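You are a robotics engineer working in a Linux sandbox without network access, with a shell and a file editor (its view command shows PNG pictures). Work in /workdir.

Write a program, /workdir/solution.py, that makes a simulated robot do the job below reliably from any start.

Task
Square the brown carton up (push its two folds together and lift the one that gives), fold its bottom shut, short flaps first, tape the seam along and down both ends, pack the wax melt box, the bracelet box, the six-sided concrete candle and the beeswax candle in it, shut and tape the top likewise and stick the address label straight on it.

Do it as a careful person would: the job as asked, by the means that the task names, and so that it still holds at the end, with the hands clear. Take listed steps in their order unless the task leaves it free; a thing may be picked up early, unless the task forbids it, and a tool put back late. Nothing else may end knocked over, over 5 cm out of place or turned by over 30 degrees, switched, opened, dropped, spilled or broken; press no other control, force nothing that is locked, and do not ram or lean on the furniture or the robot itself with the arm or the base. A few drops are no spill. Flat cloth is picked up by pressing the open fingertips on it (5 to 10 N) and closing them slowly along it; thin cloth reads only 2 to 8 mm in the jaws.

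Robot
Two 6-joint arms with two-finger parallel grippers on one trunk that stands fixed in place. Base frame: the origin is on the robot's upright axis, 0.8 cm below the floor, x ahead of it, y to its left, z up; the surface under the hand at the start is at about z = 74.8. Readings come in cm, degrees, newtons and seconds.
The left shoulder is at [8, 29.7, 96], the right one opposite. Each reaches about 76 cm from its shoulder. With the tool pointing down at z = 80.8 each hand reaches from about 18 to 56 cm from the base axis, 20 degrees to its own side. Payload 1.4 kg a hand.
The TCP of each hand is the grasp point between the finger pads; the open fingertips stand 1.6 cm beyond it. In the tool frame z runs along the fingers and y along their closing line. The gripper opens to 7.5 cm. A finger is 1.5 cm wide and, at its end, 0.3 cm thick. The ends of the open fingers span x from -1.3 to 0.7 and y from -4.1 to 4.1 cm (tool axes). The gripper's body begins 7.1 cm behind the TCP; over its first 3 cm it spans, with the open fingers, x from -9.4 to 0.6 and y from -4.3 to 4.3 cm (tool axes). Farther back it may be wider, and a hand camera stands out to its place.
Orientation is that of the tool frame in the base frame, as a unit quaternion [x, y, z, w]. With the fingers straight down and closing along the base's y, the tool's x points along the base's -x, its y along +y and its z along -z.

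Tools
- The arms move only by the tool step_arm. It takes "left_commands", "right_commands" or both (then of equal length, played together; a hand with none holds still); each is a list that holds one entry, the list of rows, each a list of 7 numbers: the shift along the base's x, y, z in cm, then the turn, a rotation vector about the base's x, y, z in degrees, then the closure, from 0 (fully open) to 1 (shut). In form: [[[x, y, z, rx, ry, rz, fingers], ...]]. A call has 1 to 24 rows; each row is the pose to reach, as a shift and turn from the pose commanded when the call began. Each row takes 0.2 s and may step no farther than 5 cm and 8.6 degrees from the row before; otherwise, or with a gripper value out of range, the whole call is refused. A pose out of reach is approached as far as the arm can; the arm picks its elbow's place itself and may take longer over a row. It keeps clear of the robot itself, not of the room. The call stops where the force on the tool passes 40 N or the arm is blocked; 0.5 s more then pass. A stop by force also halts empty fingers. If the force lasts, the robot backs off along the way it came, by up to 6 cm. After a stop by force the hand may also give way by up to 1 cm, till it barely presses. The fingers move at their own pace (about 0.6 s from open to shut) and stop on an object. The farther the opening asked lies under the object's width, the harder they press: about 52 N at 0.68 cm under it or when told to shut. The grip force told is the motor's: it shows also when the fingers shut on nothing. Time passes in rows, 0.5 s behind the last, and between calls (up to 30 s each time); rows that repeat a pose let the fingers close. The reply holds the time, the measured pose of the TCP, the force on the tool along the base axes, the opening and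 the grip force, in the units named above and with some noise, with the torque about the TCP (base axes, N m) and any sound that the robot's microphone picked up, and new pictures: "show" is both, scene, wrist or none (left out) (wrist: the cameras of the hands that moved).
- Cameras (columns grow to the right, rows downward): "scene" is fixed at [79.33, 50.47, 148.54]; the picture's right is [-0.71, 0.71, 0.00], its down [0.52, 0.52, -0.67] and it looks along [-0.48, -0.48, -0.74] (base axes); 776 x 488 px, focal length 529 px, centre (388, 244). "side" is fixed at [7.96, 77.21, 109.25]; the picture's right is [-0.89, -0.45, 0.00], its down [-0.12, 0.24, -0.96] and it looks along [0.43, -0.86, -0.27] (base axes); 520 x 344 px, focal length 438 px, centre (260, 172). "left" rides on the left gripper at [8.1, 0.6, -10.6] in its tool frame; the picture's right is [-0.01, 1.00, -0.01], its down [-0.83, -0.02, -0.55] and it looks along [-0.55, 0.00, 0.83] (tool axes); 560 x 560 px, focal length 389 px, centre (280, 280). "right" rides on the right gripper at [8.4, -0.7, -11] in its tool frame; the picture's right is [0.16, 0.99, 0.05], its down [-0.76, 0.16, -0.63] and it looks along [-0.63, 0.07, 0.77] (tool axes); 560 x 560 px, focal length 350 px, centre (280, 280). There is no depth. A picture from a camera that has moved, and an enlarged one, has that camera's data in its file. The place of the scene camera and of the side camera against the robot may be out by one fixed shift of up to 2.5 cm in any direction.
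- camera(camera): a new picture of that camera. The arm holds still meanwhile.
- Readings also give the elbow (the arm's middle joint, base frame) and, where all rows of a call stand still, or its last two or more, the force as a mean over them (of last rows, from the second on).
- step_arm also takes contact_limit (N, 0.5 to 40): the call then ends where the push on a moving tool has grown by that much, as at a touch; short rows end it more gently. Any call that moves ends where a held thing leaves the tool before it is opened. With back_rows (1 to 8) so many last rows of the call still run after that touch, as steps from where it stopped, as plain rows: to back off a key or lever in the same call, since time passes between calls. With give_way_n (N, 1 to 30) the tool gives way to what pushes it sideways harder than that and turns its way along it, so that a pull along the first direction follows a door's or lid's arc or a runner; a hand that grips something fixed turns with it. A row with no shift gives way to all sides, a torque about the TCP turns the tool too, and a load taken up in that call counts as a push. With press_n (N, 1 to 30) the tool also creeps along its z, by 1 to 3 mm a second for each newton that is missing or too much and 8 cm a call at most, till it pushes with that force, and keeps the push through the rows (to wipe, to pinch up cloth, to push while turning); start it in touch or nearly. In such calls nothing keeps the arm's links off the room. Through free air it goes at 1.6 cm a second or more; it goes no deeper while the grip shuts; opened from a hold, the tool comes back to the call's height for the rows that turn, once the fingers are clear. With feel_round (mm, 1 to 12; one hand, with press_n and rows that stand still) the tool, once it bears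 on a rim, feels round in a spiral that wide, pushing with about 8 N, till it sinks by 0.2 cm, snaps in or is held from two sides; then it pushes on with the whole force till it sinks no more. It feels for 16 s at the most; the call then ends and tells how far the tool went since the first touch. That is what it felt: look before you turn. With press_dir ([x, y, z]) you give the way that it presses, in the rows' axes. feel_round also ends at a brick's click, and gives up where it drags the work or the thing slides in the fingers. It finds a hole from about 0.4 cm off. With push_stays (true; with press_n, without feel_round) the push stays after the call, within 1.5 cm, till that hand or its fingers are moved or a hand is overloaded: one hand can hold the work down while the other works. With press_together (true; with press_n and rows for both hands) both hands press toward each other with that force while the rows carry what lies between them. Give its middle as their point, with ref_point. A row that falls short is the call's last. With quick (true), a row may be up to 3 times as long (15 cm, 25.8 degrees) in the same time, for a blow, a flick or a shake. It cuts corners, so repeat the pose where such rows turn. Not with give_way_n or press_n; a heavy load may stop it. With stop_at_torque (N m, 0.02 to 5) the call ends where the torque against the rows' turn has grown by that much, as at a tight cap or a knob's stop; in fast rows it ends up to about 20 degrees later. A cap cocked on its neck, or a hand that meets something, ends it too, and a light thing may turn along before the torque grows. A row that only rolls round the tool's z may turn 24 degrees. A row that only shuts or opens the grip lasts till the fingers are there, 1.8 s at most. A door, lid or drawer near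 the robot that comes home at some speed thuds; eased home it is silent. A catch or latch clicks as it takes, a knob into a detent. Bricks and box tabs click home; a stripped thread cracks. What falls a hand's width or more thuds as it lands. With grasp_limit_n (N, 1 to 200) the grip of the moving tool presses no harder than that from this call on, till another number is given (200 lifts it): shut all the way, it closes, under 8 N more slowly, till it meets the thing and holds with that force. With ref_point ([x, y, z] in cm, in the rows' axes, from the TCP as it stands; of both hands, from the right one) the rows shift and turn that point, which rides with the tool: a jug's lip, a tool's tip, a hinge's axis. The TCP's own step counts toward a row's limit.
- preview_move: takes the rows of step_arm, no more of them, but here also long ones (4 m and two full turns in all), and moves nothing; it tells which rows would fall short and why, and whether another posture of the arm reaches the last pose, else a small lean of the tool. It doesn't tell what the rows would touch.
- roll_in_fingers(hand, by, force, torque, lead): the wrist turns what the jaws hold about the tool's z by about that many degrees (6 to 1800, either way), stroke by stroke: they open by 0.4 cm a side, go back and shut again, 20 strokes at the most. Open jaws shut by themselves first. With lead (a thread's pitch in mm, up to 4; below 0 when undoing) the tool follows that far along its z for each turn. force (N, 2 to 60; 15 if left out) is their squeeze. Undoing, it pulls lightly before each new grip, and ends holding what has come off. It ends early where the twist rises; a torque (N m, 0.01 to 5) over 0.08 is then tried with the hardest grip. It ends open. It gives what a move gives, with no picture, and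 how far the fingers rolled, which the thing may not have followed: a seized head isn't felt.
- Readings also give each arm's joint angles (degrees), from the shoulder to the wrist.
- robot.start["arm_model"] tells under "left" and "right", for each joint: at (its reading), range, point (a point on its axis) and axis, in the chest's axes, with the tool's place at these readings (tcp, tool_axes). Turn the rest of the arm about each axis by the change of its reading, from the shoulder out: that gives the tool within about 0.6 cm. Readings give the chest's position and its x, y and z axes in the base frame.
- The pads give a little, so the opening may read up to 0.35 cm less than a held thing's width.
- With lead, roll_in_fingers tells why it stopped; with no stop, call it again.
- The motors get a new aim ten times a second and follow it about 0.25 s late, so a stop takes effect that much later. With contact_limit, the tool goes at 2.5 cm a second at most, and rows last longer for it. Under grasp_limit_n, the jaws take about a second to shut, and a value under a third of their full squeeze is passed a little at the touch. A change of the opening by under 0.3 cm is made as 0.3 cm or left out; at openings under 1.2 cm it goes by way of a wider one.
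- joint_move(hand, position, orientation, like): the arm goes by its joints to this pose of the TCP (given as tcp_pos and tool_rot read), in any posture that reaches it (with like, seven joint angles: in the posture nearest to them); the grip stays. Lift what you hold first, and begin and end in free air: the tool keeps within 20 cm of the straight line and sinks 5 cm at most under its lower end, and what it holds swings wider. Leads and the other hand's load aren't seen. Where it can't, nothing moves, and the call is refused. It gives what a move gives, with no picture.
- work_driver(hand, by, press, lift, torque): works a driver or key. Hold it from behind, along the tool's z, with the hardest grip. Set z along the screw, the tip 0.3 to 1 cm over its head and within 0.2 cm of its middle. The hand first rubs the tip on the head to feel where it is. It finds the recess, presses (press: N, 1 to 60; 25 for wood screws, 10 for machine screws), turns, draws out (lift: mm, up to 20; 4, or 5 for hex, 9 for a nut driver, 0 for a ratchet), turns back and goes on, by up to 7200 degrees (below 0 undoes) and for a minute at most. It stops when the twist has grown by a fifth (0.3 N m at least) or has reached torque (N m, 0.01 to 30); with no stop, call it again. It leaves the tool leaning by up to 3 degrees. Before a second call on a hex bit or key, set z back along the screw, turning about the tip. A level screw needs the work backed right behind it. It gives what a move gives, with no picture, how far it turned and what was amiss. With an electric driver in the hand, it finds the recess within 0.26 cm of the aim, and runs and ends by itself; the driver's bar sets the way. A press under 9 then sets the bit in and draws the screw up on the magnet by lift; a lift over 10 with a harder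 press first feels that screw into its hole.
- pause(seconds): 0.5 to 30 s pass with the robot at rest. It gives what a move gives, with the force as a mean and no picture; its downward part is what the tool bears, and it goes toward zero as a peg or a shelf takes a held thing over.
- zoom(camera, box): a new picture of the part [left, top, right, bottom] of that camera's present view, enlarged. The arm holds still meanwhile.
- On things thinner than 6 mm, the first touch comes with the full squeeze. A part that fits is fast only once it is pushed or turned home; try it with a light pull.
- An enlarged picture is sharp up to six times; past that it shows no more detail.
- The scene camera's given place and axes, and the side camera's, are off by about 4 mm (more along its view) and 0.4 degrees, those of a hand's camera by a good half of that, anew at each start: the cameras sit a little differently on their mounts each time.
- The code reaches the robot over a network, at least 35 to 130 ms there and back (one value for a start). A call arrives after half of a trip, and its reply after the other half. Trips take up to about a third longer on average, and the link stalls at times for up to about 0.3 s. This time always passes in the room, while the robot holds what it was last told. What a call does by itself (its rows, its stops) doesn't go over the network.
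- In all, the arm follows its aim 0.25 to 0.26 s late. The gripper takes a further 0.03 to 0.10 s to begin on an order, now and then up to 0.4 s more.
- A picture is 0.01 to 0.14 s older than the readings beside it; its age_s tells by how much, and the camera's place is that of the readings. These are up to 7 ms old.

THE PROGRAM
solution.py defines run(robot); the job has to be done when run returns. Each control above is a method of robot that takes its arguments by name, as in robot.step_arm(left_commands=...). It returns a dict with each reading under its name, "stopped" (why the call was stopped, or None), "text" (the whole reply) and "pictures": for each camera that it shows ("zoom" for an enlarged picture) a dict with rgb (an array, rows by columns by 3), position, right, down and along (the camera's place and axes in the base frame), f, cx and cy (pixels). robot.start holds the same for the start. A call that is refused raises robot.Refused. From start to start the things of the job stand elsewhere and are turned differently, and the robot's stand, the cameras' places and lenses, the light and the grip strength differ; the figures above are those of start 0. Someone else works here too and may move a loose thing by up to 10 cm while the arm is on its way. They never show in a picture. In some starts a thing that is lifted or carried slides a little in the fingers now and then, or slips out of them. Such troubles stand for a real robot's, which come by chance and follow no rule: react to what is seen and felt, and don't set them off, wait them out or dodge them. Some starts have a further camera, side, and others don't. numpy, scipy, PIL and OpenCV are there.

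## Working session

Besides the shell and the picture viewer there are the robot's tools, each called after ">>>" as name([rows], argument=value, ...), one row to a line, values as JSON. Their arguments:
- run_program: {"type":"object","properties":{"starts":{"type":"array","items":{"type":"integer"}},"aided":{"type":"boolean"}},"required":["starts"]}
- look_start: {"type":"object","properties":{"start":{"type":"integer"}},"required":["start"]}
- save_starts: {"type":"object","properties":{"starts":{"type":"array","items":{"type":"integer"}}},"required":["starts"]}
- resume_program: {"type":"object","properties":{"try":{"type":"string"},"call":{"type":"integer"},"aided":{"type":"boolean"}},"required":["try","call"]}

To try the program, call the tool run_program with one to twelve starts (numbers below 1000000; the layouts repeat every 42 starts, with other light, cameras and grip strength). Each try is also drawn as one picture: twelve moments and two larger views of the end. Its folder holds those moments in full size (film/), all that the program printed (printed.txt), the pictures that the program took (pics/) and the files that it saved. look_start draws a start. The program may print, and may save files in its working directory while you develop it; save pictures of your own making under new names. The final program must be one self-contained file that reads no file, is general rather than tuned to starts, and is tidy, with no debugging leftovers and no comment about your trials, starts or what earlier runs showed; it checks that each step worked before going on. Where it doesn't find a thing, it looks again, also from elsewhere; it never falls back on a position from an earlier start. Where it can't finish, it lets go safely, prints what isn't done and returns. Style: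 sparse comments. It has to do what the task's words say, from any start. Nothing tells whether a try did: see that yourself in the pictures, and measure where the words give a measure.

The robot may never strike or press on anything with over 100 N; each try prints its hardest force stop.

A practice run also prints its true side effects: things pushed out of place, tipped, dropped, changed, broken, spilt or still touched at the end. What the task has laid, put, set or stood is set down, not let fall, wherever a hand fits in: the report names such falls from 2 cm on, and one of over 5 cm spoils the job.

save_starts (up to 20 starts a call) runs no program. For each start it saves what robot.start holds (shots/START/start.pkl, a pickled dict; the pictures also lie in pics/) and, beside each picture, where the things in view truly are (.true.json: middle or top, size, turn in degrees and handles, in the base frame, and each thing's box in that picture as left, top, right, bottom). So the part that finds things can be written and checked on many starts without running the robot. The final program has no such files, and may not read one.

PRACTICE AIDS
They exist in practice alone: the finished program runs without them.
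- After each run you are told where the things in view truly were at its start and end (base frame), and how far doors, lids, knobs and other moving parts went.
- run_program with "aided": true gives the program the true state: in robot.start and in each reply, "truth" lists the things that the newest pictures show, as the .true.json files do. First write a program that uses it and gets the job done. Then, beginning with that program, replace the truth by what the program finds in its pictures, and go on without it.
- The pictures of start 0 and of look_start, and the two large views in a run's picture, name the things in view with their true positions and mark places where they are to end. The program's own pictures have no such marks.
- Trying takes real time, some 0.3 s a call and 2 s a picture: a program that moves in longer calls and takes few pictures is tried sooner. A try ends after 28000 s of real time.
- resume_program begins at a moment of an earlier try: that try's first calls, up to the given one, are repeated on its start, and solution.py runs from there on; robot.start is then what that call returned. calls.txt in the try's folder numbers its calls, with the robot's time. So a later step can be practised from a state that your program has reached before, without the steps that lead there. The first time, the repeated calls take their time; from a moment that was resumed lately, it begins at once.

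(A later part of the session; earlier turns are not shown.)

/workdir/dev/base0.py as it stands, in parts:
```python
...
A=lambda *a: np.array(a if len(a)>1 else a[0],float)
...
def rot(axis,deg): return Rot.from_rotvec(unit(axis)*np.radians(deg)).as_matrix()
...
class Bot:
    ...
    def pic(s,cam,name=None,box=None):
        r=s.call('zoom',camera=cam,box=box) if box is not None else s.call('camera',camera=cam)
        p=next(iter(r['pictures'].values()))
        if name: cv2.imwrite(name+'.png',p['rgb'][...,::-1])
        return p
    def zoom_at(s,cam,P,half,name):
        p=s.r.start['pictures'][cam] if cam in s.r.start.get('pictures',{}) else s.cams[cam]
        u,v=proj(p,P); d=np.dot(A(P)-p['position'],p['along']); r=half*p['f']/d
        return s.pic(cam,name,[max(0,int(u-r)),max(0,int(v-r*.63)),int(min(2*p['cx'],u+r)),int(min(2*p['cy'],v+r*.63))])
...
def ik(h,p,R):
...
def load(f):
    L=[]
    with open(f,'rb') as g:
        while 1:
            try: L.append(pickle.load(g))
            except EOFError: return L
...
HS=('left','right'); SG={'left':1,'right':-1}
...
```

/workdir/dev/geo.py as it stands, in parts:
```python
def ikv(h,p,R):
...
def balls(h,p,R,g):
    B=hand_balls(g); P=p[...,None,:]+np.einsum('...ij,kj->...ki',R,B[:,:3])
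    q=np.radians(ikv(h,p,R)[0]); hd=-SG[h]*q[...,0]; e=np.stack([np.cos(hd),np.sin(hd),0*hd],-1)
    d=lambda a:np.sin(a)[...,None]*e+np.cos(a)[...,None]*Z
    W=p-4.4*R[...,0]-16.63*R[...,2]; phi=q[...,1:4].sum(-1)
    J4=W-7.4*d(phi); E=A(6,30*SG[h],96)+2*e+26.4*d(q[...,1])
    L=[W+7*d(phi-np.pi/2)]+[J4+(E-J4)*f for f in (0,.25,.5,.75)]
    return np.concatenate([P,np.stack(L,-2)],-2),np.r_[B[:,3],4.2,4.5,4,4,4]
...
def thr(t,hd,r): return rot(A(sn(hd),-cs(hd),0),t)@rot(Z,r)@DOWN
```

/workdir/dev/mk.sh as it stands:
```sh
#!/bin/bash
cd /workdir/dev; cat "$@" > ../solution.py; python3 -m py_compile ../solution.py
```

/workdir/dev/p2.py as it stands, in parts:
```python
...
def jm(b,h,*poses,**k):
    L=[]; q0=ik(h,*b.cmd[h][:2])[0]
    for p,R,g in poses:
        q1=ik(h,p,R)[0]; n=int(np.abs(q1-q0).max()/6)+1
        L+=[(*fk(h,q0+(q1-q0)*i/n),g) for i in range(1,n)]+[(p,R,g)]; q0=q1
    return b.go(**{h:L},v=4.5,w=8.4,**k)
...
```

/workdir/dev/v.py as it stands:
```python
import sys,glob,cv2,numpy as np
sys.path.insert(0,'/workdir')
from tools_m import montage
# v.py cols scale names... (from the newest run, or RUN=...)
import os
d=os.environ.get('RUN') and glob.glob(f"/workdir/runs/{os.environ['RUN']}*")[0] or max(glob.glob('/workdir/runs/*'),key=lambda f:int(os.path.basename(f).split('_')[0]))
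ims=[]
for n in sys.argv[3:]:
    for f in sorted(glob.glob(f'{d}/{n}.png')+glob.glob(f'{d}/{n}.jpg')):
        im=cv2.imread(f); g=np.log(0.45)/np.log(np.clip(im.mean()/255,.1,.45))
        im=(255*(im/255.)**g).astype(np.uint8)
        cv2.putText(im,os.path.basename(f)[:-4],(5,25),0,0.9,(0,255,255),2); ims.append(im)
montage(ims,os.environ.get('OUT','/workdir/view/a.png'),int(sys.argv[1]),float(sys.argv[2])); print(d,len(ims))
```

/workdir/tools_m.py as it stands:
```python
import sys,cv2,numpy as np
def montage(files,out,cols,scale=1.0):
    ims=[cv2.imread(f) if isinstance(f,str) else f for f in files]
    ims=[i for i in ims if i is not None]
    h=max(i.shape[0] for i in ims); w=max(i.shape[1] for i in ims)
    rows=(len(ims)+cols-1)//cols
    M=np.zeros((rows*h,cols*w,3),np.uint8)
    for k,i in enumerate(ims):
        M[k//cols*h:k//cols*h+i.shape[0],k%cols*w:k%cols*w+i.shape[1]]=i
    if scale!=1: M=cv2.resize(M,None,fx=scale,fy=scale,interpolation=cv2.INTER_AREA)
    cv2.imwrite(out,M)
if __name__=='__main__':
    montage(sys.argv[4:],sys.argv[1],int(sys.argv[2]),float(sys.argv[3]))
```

>>> resume_program(try="052_start0", call=162, aided=true)

```text
start 0: the program ran to its end; ended at 445 s after 21 calls; force stops 0; side effects: none; picture: runs/053_start0/film.png
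truly, at the start (base frame, cm): brown carton middle [42.5, 2.2, 75.0], turned -105.0 degrees; wax melt box middle [27.2, 27.2, 76.1], turned -126.0 degrees; brown carton inside top [37.9, 3.4, 82.6], turned -105.0 degrees; bracelet box middle [52.2, 29.0, 76.2], turned 141.0 degrees; six-sided concrete candle middle [38.9, 31.5, 77.0], turned 159.0 degrees; beeswax candle middle [33.1, 36.9, 78.6], turned -90.0 degrees; address label middle [43.3, -48.4, 82.3], turned -105.0 degrees; brown carton back bottom flap middle [29.7, -9.9, 75.9], turned to 0.0 degrees (shut 90.0, open 0.0); brown carton right bottom flap middle [29.3, -12.9, 75.2], turned to -0.0 degrees (shut 90.0, open 0.0); brown carton back wall middle [38.6, -12.3, 75.9], turned to 178.0 degrees (shut 90.0, open 0.0); brown carton front bottom flap middle [33.7, 4.5, 75.0], turned to 0.0 degrees (shut 90.0, open 0.0); brown carton left bottom flap middle [34.8, 7.4, 75.6], turned to 0.0 degrees (shut 90.0, open 0.0); brown carton left wall middle [43.3, 5.1, 75.6], turned to 2.0 degrees (shut 90.0, open 0.0); brown carton back top flap middle [47.4, -14.7, 75.9], turned to 0.0 degrees (shut 90.0, open 0.0); brown carton front top flap middle [51.3, -0.2, 75.0], turned to 0.0 degrees (shut 90.0, open 0.0); brown carton left top flap middle [51.7, 2.8, 75.6], turned to 0.0 degrees (shut 90.0, open 0.0)
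truly, at the end (base frame, cm): brown carton middle [40.2, 5.7, 87.7], turned -148.0 degrees; wax melt box middle [27.2, 27.2, 76.1], turned -126.0 degrees; brown carton inside top [44.3, -0.8, 92.4], turned -148.0 degrees; bracelet box middle [52.8, 29.5, 76.2], turned 143.0 degrees; six-sided concrete candle middle [38.9, 31.5, 77.0], turned 159.0 degrees; beeswax candle middle [33.1, 36.9, 78.6], turned -90.0 degrees; address label middle [45.7, -3.2, 93.2], turned -58.0 degrees; brown carton right bottom flap middle [38.6, -4.3, 92.6], turned to 89.9 degrees (shut 90.0, open 0.0); brown carton front bottom flap middle [42.3, 2.5, 93.0], turned to 90.2 degrees (shut 90.0, open 0.0); brown carton right wall middle [35.4, -6.4, 87.7], turned to 91.2 degrees (shut 90.0, open 0.0); brown carton back bottom flap middle [46.6, -3.9, 93.0], turned to 90.2 degrees (shut 90.0, open 0.0); brown carton left bottom flap middle [50.3, 2.8, 92.6], turned to 89.9 degrees (shut 90.0, open 0.0); brown carton back wall middle [48.6, -7.2, 87.7], turned to 88.8 degrees (shut 90.0, open 0.0); brown carton right top flap middle [35.4, -6.4, 78.9], turned to 0.0 degrees (shut 90.0, open 0.0); brown carton left wall middle [53.5, 4.9, 87.7], turned to 91.2 degrees (shut 90.0, open 0.0); brown carton back top flap middle [48.6, -7.1, 78.5], turned to 1.7 degrees (shut 90.0, open 0.0)
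truly, parts that move: brown carton back bottom flap turns from 90 (shut) to 0 (open) degrees: 0 at the start, 0 to 90.2 on the way, 90.2 at the end; brown carton right bottom flap turns from 90 (shut) to 0 (open) degrees: -0 at the start, -0 to 90 on the way, 89.9 at the end; brown carton back wall turns from 90 (shut) to 0 (open) degrees: 178 at the start, 88.8 to 178 on the way, 88.8 at the end; brown carton front bottom flap turns from 90 (shut) to 0 (open) degrees: 0 at the start, 0 to 90.3 on the way, 90.2 at the end; brown carton left bottom flap turns from 90 (shut) to 0 (open) degrees: 0 at the start, 0 to 90 on the way, 89.9 at the end; brown carton left wall turns from 90 (shut) to 0 (open) degrees: 2 at the start, 2 to 91.2 on the way, 91.2 at the end; brown carton back top flap turns from 90 (shut) to 0 (open) degrees: 0 at the start, 0 to 1.7 on the way, 1.7 at the end; brown carton front top flap turns from 90 (shut) to 0 (open) degrees: 0 at the start, -3 to 1.1 on the way, 0.7 at the end
166 a [0. 0. 1.] 32.0 15 [93.2, 95.2]
166 a l p [47.7  -1.07 94.26] e [ 1.46 -1.09  1.82] er [-3.6 -3.7 -1.1] F [-6.5  3.8 10.2] w 0.0 25.8 q [36. 34. 72. 39. 88. -2.]
166 a r p [42.28 -7.79 95.69] e [-0.17 -0.04 -0.01] er [1.  0.4 0.6] F [-1.5 -0.5  1.2] w 0.04 16.0 q [  9.  22. 132. -40.  32.  80.]
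169 b [ 0.2 -0.7  0.8] 32.0 0 [93.1, 94.9]
169 b l p [45.39 -2.85 94.03] e [ 2.4  -1.96  2.49] er [-6.2 -6.3 -0.9] F [-2.4  1.9 17.7] w 0.0 25.8 q [40. 32. 77. 36. 90.  1.]
169 b r p [42.27 -7.77 95.64] e [-0.18 -0.02 -0.06] er [0.9 0.6 0.6] F [-3.3 -0.6  0. ] w 1.13 0.2 q [  9.  22. 132. -40.  32.  80.]
172 c [ 0.  -0.8  0.4] 32.0 0 [93.1, 94.1]
172 c l p [45.41 -2.88 94.03] e [ 2.42 -1.99  2.49] er [-6.4 -6.3 -0.7] F [-1.8  2.2 16.8] w 0.0 26.4 q [40. 32. 78. 35. 90.  1.]
172 c r p [41.14 -8.69 95.39] e [ 0.21  0.01 -0.01] er [ 0.7  0.1 -0.2] F [ 6.   1.4 -0.6] w 1.12 0.0 q [  8.  20. 135. -41.  31.  79.]
175 d [ 0.  -0.8  0.2] 32.0 0 [93.1, 93.7]
175 d l p [45.46 -2.96 94.04] e [ 2.47 -2.07  2.5 ] er [-6.2 -6.2 -0.6] F [-3.1  2.5 15.6] w 0.0 26.6 q [40. 32. 77. 36. 90.  1.]
175 d r p [ 39.07 -10.06  95.33] e [ 0.26 -0.03 -0.07] er [ 0.6 -0.2 -0.3] F [ 5.   1.7 -0.3] w 1.13 0.1 q [  6.  16. 141. -42.  30.  77.]
178 e [-0.1 -0.9  0.2] 32.0 0 [93.1, 93.7]
178 e l p [45.48 -2.95 94.04] e [ 2.49 -2.06  2.5 ] er [-6.3 -6.3 -0.6] F [-3.3  2.  16.1] w 0.0 26.1 q [40. 32. 77. 36. 90.  1.]
178 e r p [ 35.27 -12.06  96.95] e [-0.15  0.09 -0.25] er [0.8 0.6 0. ] F [ 0.7  2.5 -3.9] w 1.13 0.1 q [  3.   2. 140.  -8.  30.  66.]
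183 f [-0.1  0.1  0. ] 32.0 0 [93.1, 93.2]
183 f l p [ 37.     3.33 100.65] e [ 0.52 -0.35  0.14] er [-0.6 -0.7 -0.2] F [ 4.5 -4.1  1.6] w 0.0 26.1 q [41.  7. 96. 41. 92.  2.]
183 f r p [ 35.27 -12.07  96.95] e [-0.15  0.08 -0.25] er [0.8 0.6 0. ] F [ 0.2  1.8 -4. ] w 1.13 0.0 q [  3.   2. 140.  -8.  30.  66.]
```

```bash
cd /workdir && python3 dev/v.py 4 0.55 '[a-g][ci]'
```

```text
/workdir/runs/053_start0 12
```

View /workdir/view/a.png

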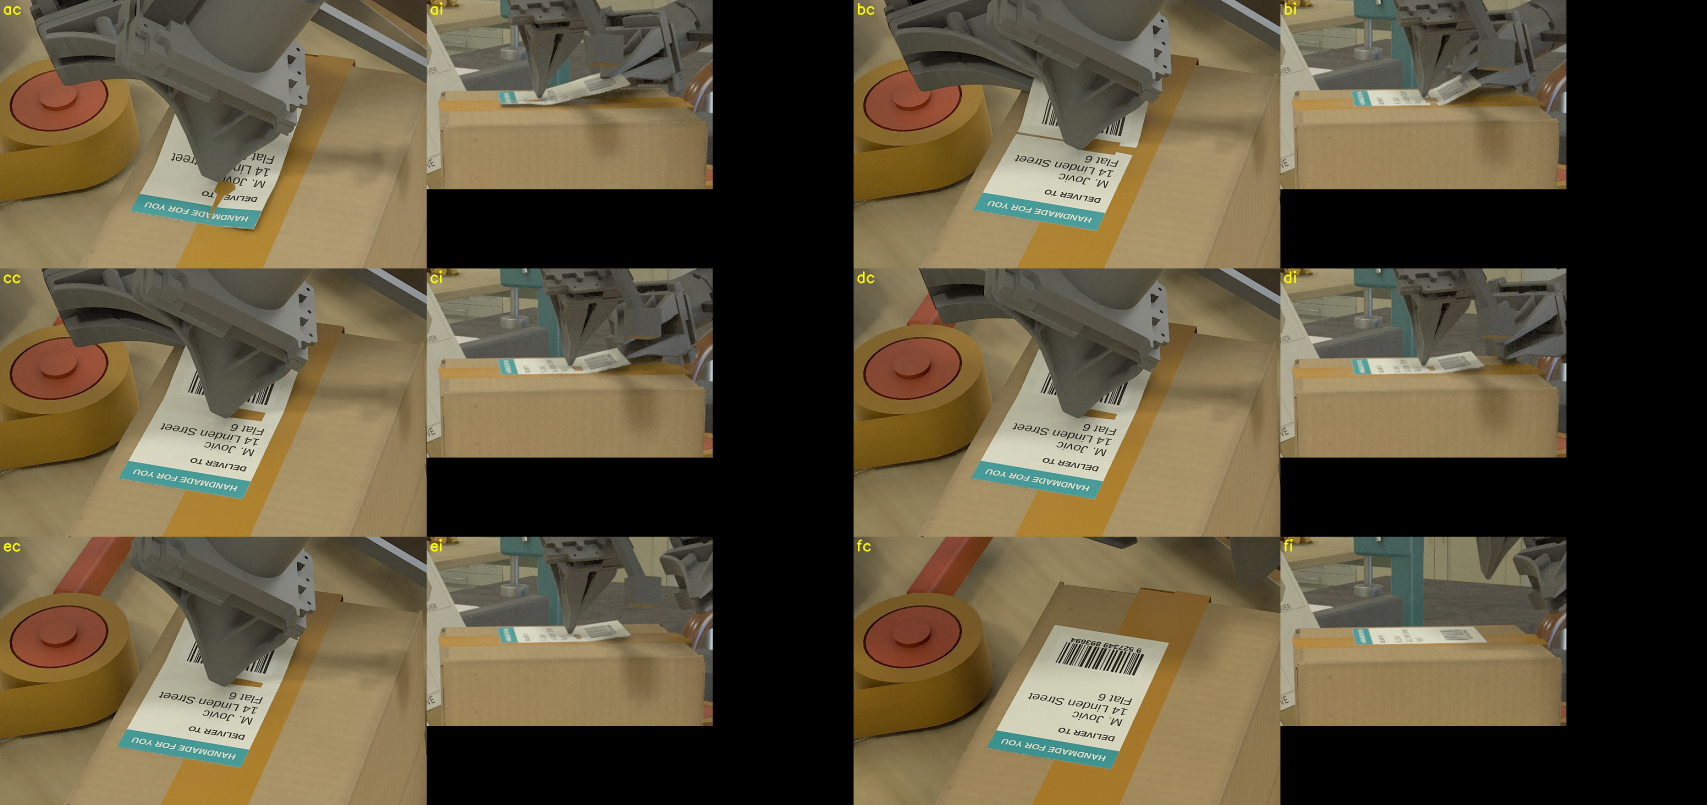

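```bash
cd /workdir
ls runs/051_start0/pics | head -8; cat runs/051_start0/pics/*right*.json | head -c 1500; echo; cat dev/m1.py dev/m2.py | cut -c1-220; python3 - <<'E'
import json,glob
for s in range(20):
    T={}
    for f in glob.glob(f'shots/{s}/pics/*.true.json'):
        for t in json.load(open(f))['things']: T[t['name']]=t
    print(s,[T[n]['size'] for n in ('brown carton','brown carton inside','red tape gun','address label') if n in T])
E
```

```text
179_zoom.json
179_zoom.png
180_zoom.json
180_zoom.png
185_zoom.json
185_zoom.png
186_zoom.json
186_zoom.png
{"position": [24.04, -45.68, 83.68], "right": [0.165, 0.2353, 0.9578], "down": [-0.2751, -0.9217, 0.2737], "along": [0.9472, -0.3086, -0.0874], "f": 350.2, "cx": 280.0, "cy": 280.0, "age_s": 0.128}{"position": [21.23, -46.39, 91.6], "right": [0.1892, 0.227, 0.9553], "down": [-0.2835, -0.9188, 0.2745], "along": [0.9401, -0.3228, -0.1096], "f": 350.2, "cx": 280.0, "cy": 280.0, "age_s": 0.099}
exec(open('/workdir/dev/base0.py').read())
P=pickle.load(open('/workdir/runs/014_start12/pics.pkl','rb'))
p=P['s']; print(p['position'],p['along'],P['d']['position'],P['d']['along'])
g=A(45.5,-20.4,0); ex=A(cs(5),sn(5),0); ey=np.cross(Z,ex)
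def L(uv,z): 
    q=onz(p,A(uv),z)-g; return np.round([q@ex,q@ey],2)
print('hub',L((473,185),79.8),'roller',L((708,204),79.5), 'roller r',L((733,206),79.5),L((683,204),79.5),'blade',L((662,173),79.5))
print('roll',[L(u,79.3) for u in((366,190),(578,190),(472,97),(472,287))])
print('handle',[L(u,78.3) for u in((383,274),(402,300),(157,375),(195,400))])
print('plate',[L(u,74.2) for u in((327,265),(378,357),(675,266),(580,212))])
k=40
xs=-17+np.arange(34*k)/k; ys=8-np.arange(16*k)/k
ims=[]
for z in (79.4,):
    G=g+xs[None,:,None]*ex+ys[:,None,None]*ey+z*Z
    uv=proj(p,G).astype(np.float32); im=cv2.remap(p['rgb'],uv[...,0],uv[...,1],1)[...,::-1].copy()
    im=cv2.convertScaleAbs(im,alpha=1.5)
    for x in range(-16,17,2):
        for y in range(-6,7,2): cv2.circle(im,(int((x+17)*k),int((8-y)*k)),2,(0,255,0) if x and y else (255,0,0),-1)
    ims.append(im)
d=P['d']['rgb'][...,::-1]
ims.append(cv2.resize(d[90:240,30:480],(1360,453),interpolation=cv2.INTER_CUBIC))
cv2.imwrite('/workdir/view/a.png',np.vstack(ims))
exec(open('/workdir/dev/base0.py').read())
L=pickle.load(open('/workdir/runs/021_start0/g.pkl','rb')); ims=[]; k=17
for i,(p,t,R) in enumerate(L):
    ax=R[:,0] if i==0 else R[:,1]; off=0 if i==0 else -4*R[:,0]
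    a=-15+np.arange(30*k)/k; z=-27+np.arange(32*k)/k
    G=t+off+a[None,:,None]*ax+z[:,None,None]*R[:,2]
    uv=proj(p,G).astype(np.float32); im=cv2.convertScaleAbs(cv2.remap(p['rgb'],uv[...,0],uv[...,1],1)[...,::-1],alpha=2.0)
    for x in range(-14,15,2):
        for y in range(-26,5,2): cv2.circle(im,(int((x+15)*k),int((y+27)*k)),2 if x%10 and y%10 else 3,(0,255,0) if x and y else (0,0,255),-1)
    ims.append(im)
cv2.imwrite('/workdir/view/a.png',np.hstack(ims))
0 [[21.0, 10.6, 0.4], [19.8, 13.8], [7.6, 11.4, 0.0]]
1 [[21.0, 10.6, 0.4], [19.8, 13.8], [7.6, 11.4, 0.0]]
2 [[21.0, 10.6, 0.4], [19.8, 13.8], [7.6, 11.4, 0.0]]
3 [[21.0, 10.6, 0.4], [19.8, 13.8], [7.6, 11.4, 0.0]]
4 [[21.0, 10.6, 0.4], [19.8, 13.8], [30.7, 12.5, 5.8], [7.6, 11.4, 0.0]]
5 [[21.0, 10.6, 0.4], [19.8, 13.8], [7.6, 11.4, 0.0]]
6 [[21.0, 10.6, 0.4], [19.8, 13.8], [30.7, 12.5, 5.8], [7.6, 11.4, 0.0]]
7 [[19.8, 13.8], [7.6, 11.4, 0.0]]
8 [[21.0, 10.6, 0.4], [19.8, 13.8], [7.6, 11.4, 0.0]]
9 [[21.0, 10.6, 0.4], [19.8, 13.8], [30.7, 12.5, 5.8], [7.6, 11.4, 0.0]]
10 [[21.0, 10.6, 0.4], [19.8, 13.8], [7.6, 11.4, 0.0]]
11 [[21.0, 10.6, 0.4], [19.8, 13.8], [30.7, 12.5, 5.8], [7.6, 11.4, 0.0]]
12 [[21.0, 10.6, 0.4], [19.8, 13.8], [30.7, 12.5, 5.8], [7.6, 11.4, 0.0]]
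13 [[21.0, 10.6, 0.4], [19.8, 13.8], [7.6, 11.4, 0.0]]
14 [[21.0, 10.6, 0.4], [19.8, 13.8], [7.6, 11.4, 0.0]]
15 [[21.0, 10.6, 0.4], [19.8, 13.8], [7.6, 11.4, 0.0]]
16 [[21.0, 10.6, 0.4], [19.8, 13.8], [7.6, 11.4, 0.0]]
17 [[19.8, 13.8], [7.6, 11.4, 0.0]]
18 [[21.0, 10.6, 0.4], [19.8, 13.8], [7.6, 11.4, 0.0]]
19 [[21.0, 10.6, 0.4], [19.8, 13.8], [7.6, 11.4, 0.0]]
```

```bash
cd /workdir && python3 - <<'E'
import cv2,pickle
from tools_m import montage
ims=[]
for s in range(20):
    p=pickle.load(open(f'shots/{s}/start.pkl','rb'))['pictures']['scene']['rgb'][...,::-1].copy()
    cv2.putText(p,str(s),(5,35),0,1.3,(0,255,255),3); ims.append(p)
montage(ims,'view/a.png',4,0.6)
E
```

```text
(no output)
```

View /workdir/view/a.png

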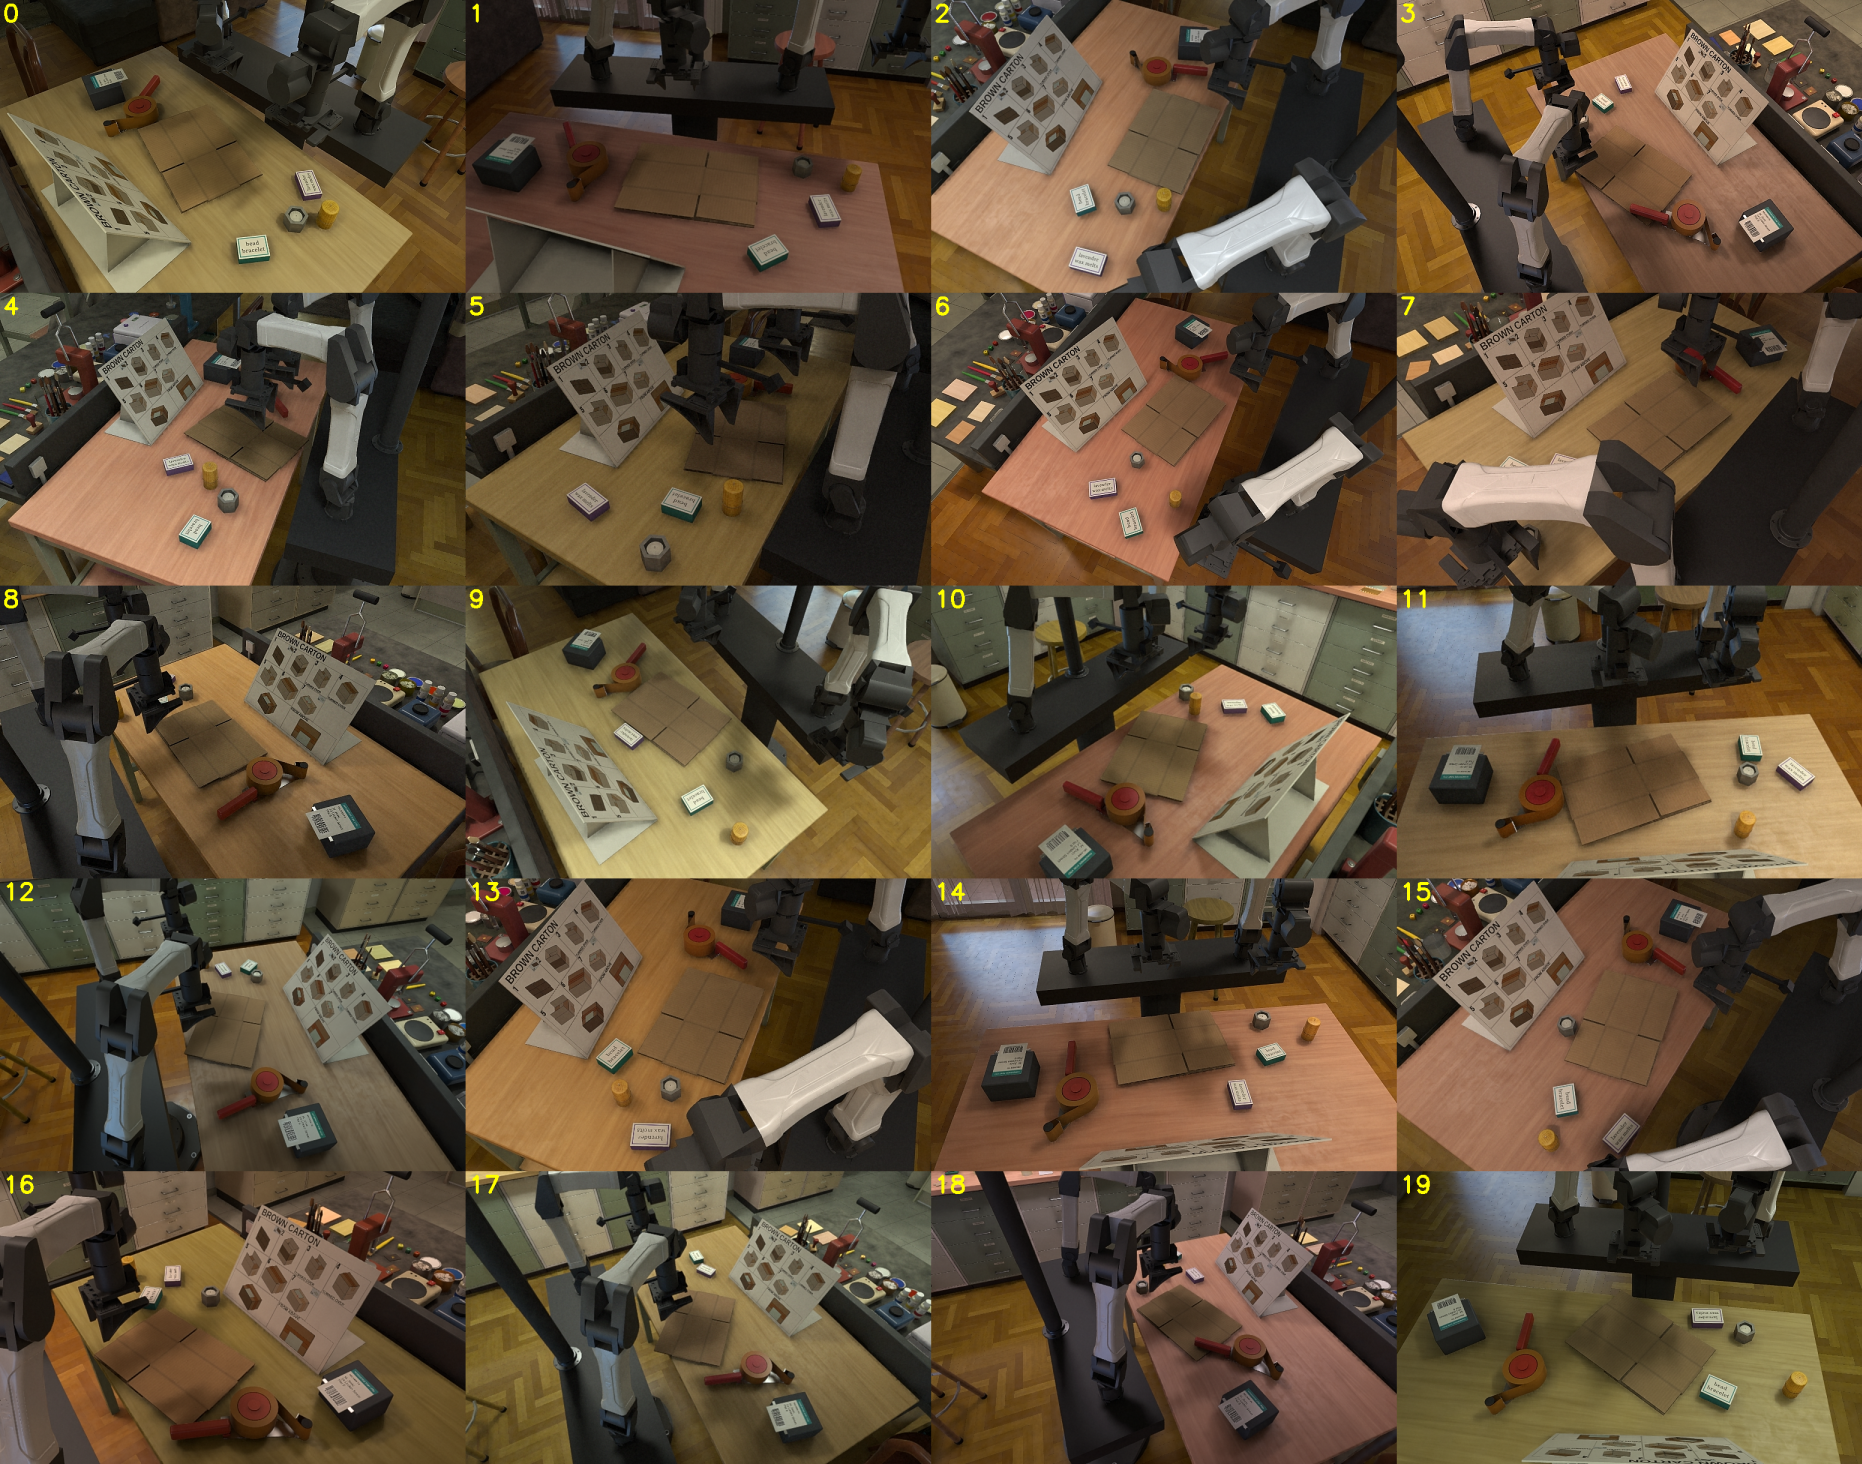

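```bash
cd /workdir && cat > dev/e20.py <<'E'
def run(robot):
    b=Bot(robot); D=[]
    def park(h): jm(b,h,(A(28,44*SG[h],101),rot(Z,32*SG[h])@thr(15,0,0),0),hold=1)
    def shot(cam,box=None):
        p=b.pic(cam,box=box); D.append((cam,p,{k:v for k,v in b.last.items() if k not in('pictures','text')}))
    for h in HS: park(h)
    shot('scene')
    if 'side' in robot.start['pictures']: shot('side')
    T=b.truth; C=T['brown carton back wall']; u=-np.cross(Z,C['axis'])*-1; c=A(C['centre'])
    c=(c*21+A(T['brown carton left wall']['centre'])*15)/36 if 'brown carton left wall' in T else c+7*Y
    for cam in robot.start['pictures']:
        if cam in HS: continue
        for P,half in ((c,32),(A(48,32,77),30),(A(48,-35,78),30)):
            try: p=b.zoom_at(cam,P,half,None); D.append((cam,p,{k:v for k,v in b.last.items() if k not in('pictures','text')}))
            except robot.Refused: pass
    rng=np.random.default_rng(int(abs(c[0]*100)))
    for h in HS:
        s=robot.start['pictures'][h]; R0=Rot.from_quat(robot.start[h+'_tool_rot']).as_matrix()
        M=R0.T@np.column_stack([s['right'],s['down'],s['along']]); m=R0.T@(s['position']-A(robot.start[h+'_tcp_pos']))
        N=4000; eye=rng.uniform([15,-30,100],[58,30,122],(N,3))+SG[h]*12*Y
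        z=c-eye; z/=np.linalg.norm(z,axis=1)[:,None]; x=np.cross(rng.normal(size=(N,3)),z); x/=np.linalg.norm(x,axis=1)[:,None]
        R=np.stack([x,np.cross(z,x),z],-1)@rot(X,-13)@M.T; p=eye-R@m
        q,mg=ikv(h,p,R); B,r=balls(h,p,R,0)
        ok=(mg>6)&((B[...,2]-r).min(1)>90)&((B[...,0]+r).max(1)<59)&(np.linalg.norm(eye-c,axis=1)>30)&(z[:,2]<-.6)
        q,p,R=q[ok],p[ok],R[ok]; pick=[0]
        while len(pick)<12: pick.append(int(np.argmax(np.min([np.linalg.norm(q-q[i],axis=1) for i in pick],0))))
        cur=ik(h,*b.cmd[h][:2])[0]
        while pick:
            i=min(pick,key=lambda i:np.abs(q[i]-cur).max()); pick.remove(i); cur=q[i]
            jm(b,h,(p[i],Rot.from_matrix(R[i]).as_matrix(),0),hold=2); shot(h)
        park(h)
    pickle.dump((D,b.truth,robot.start),open('cal.pkl','wb'))
E
dev/mk.sh base0.py geo.py p1.py p2.py p3.py e20.py
```

```text
(no output)
```

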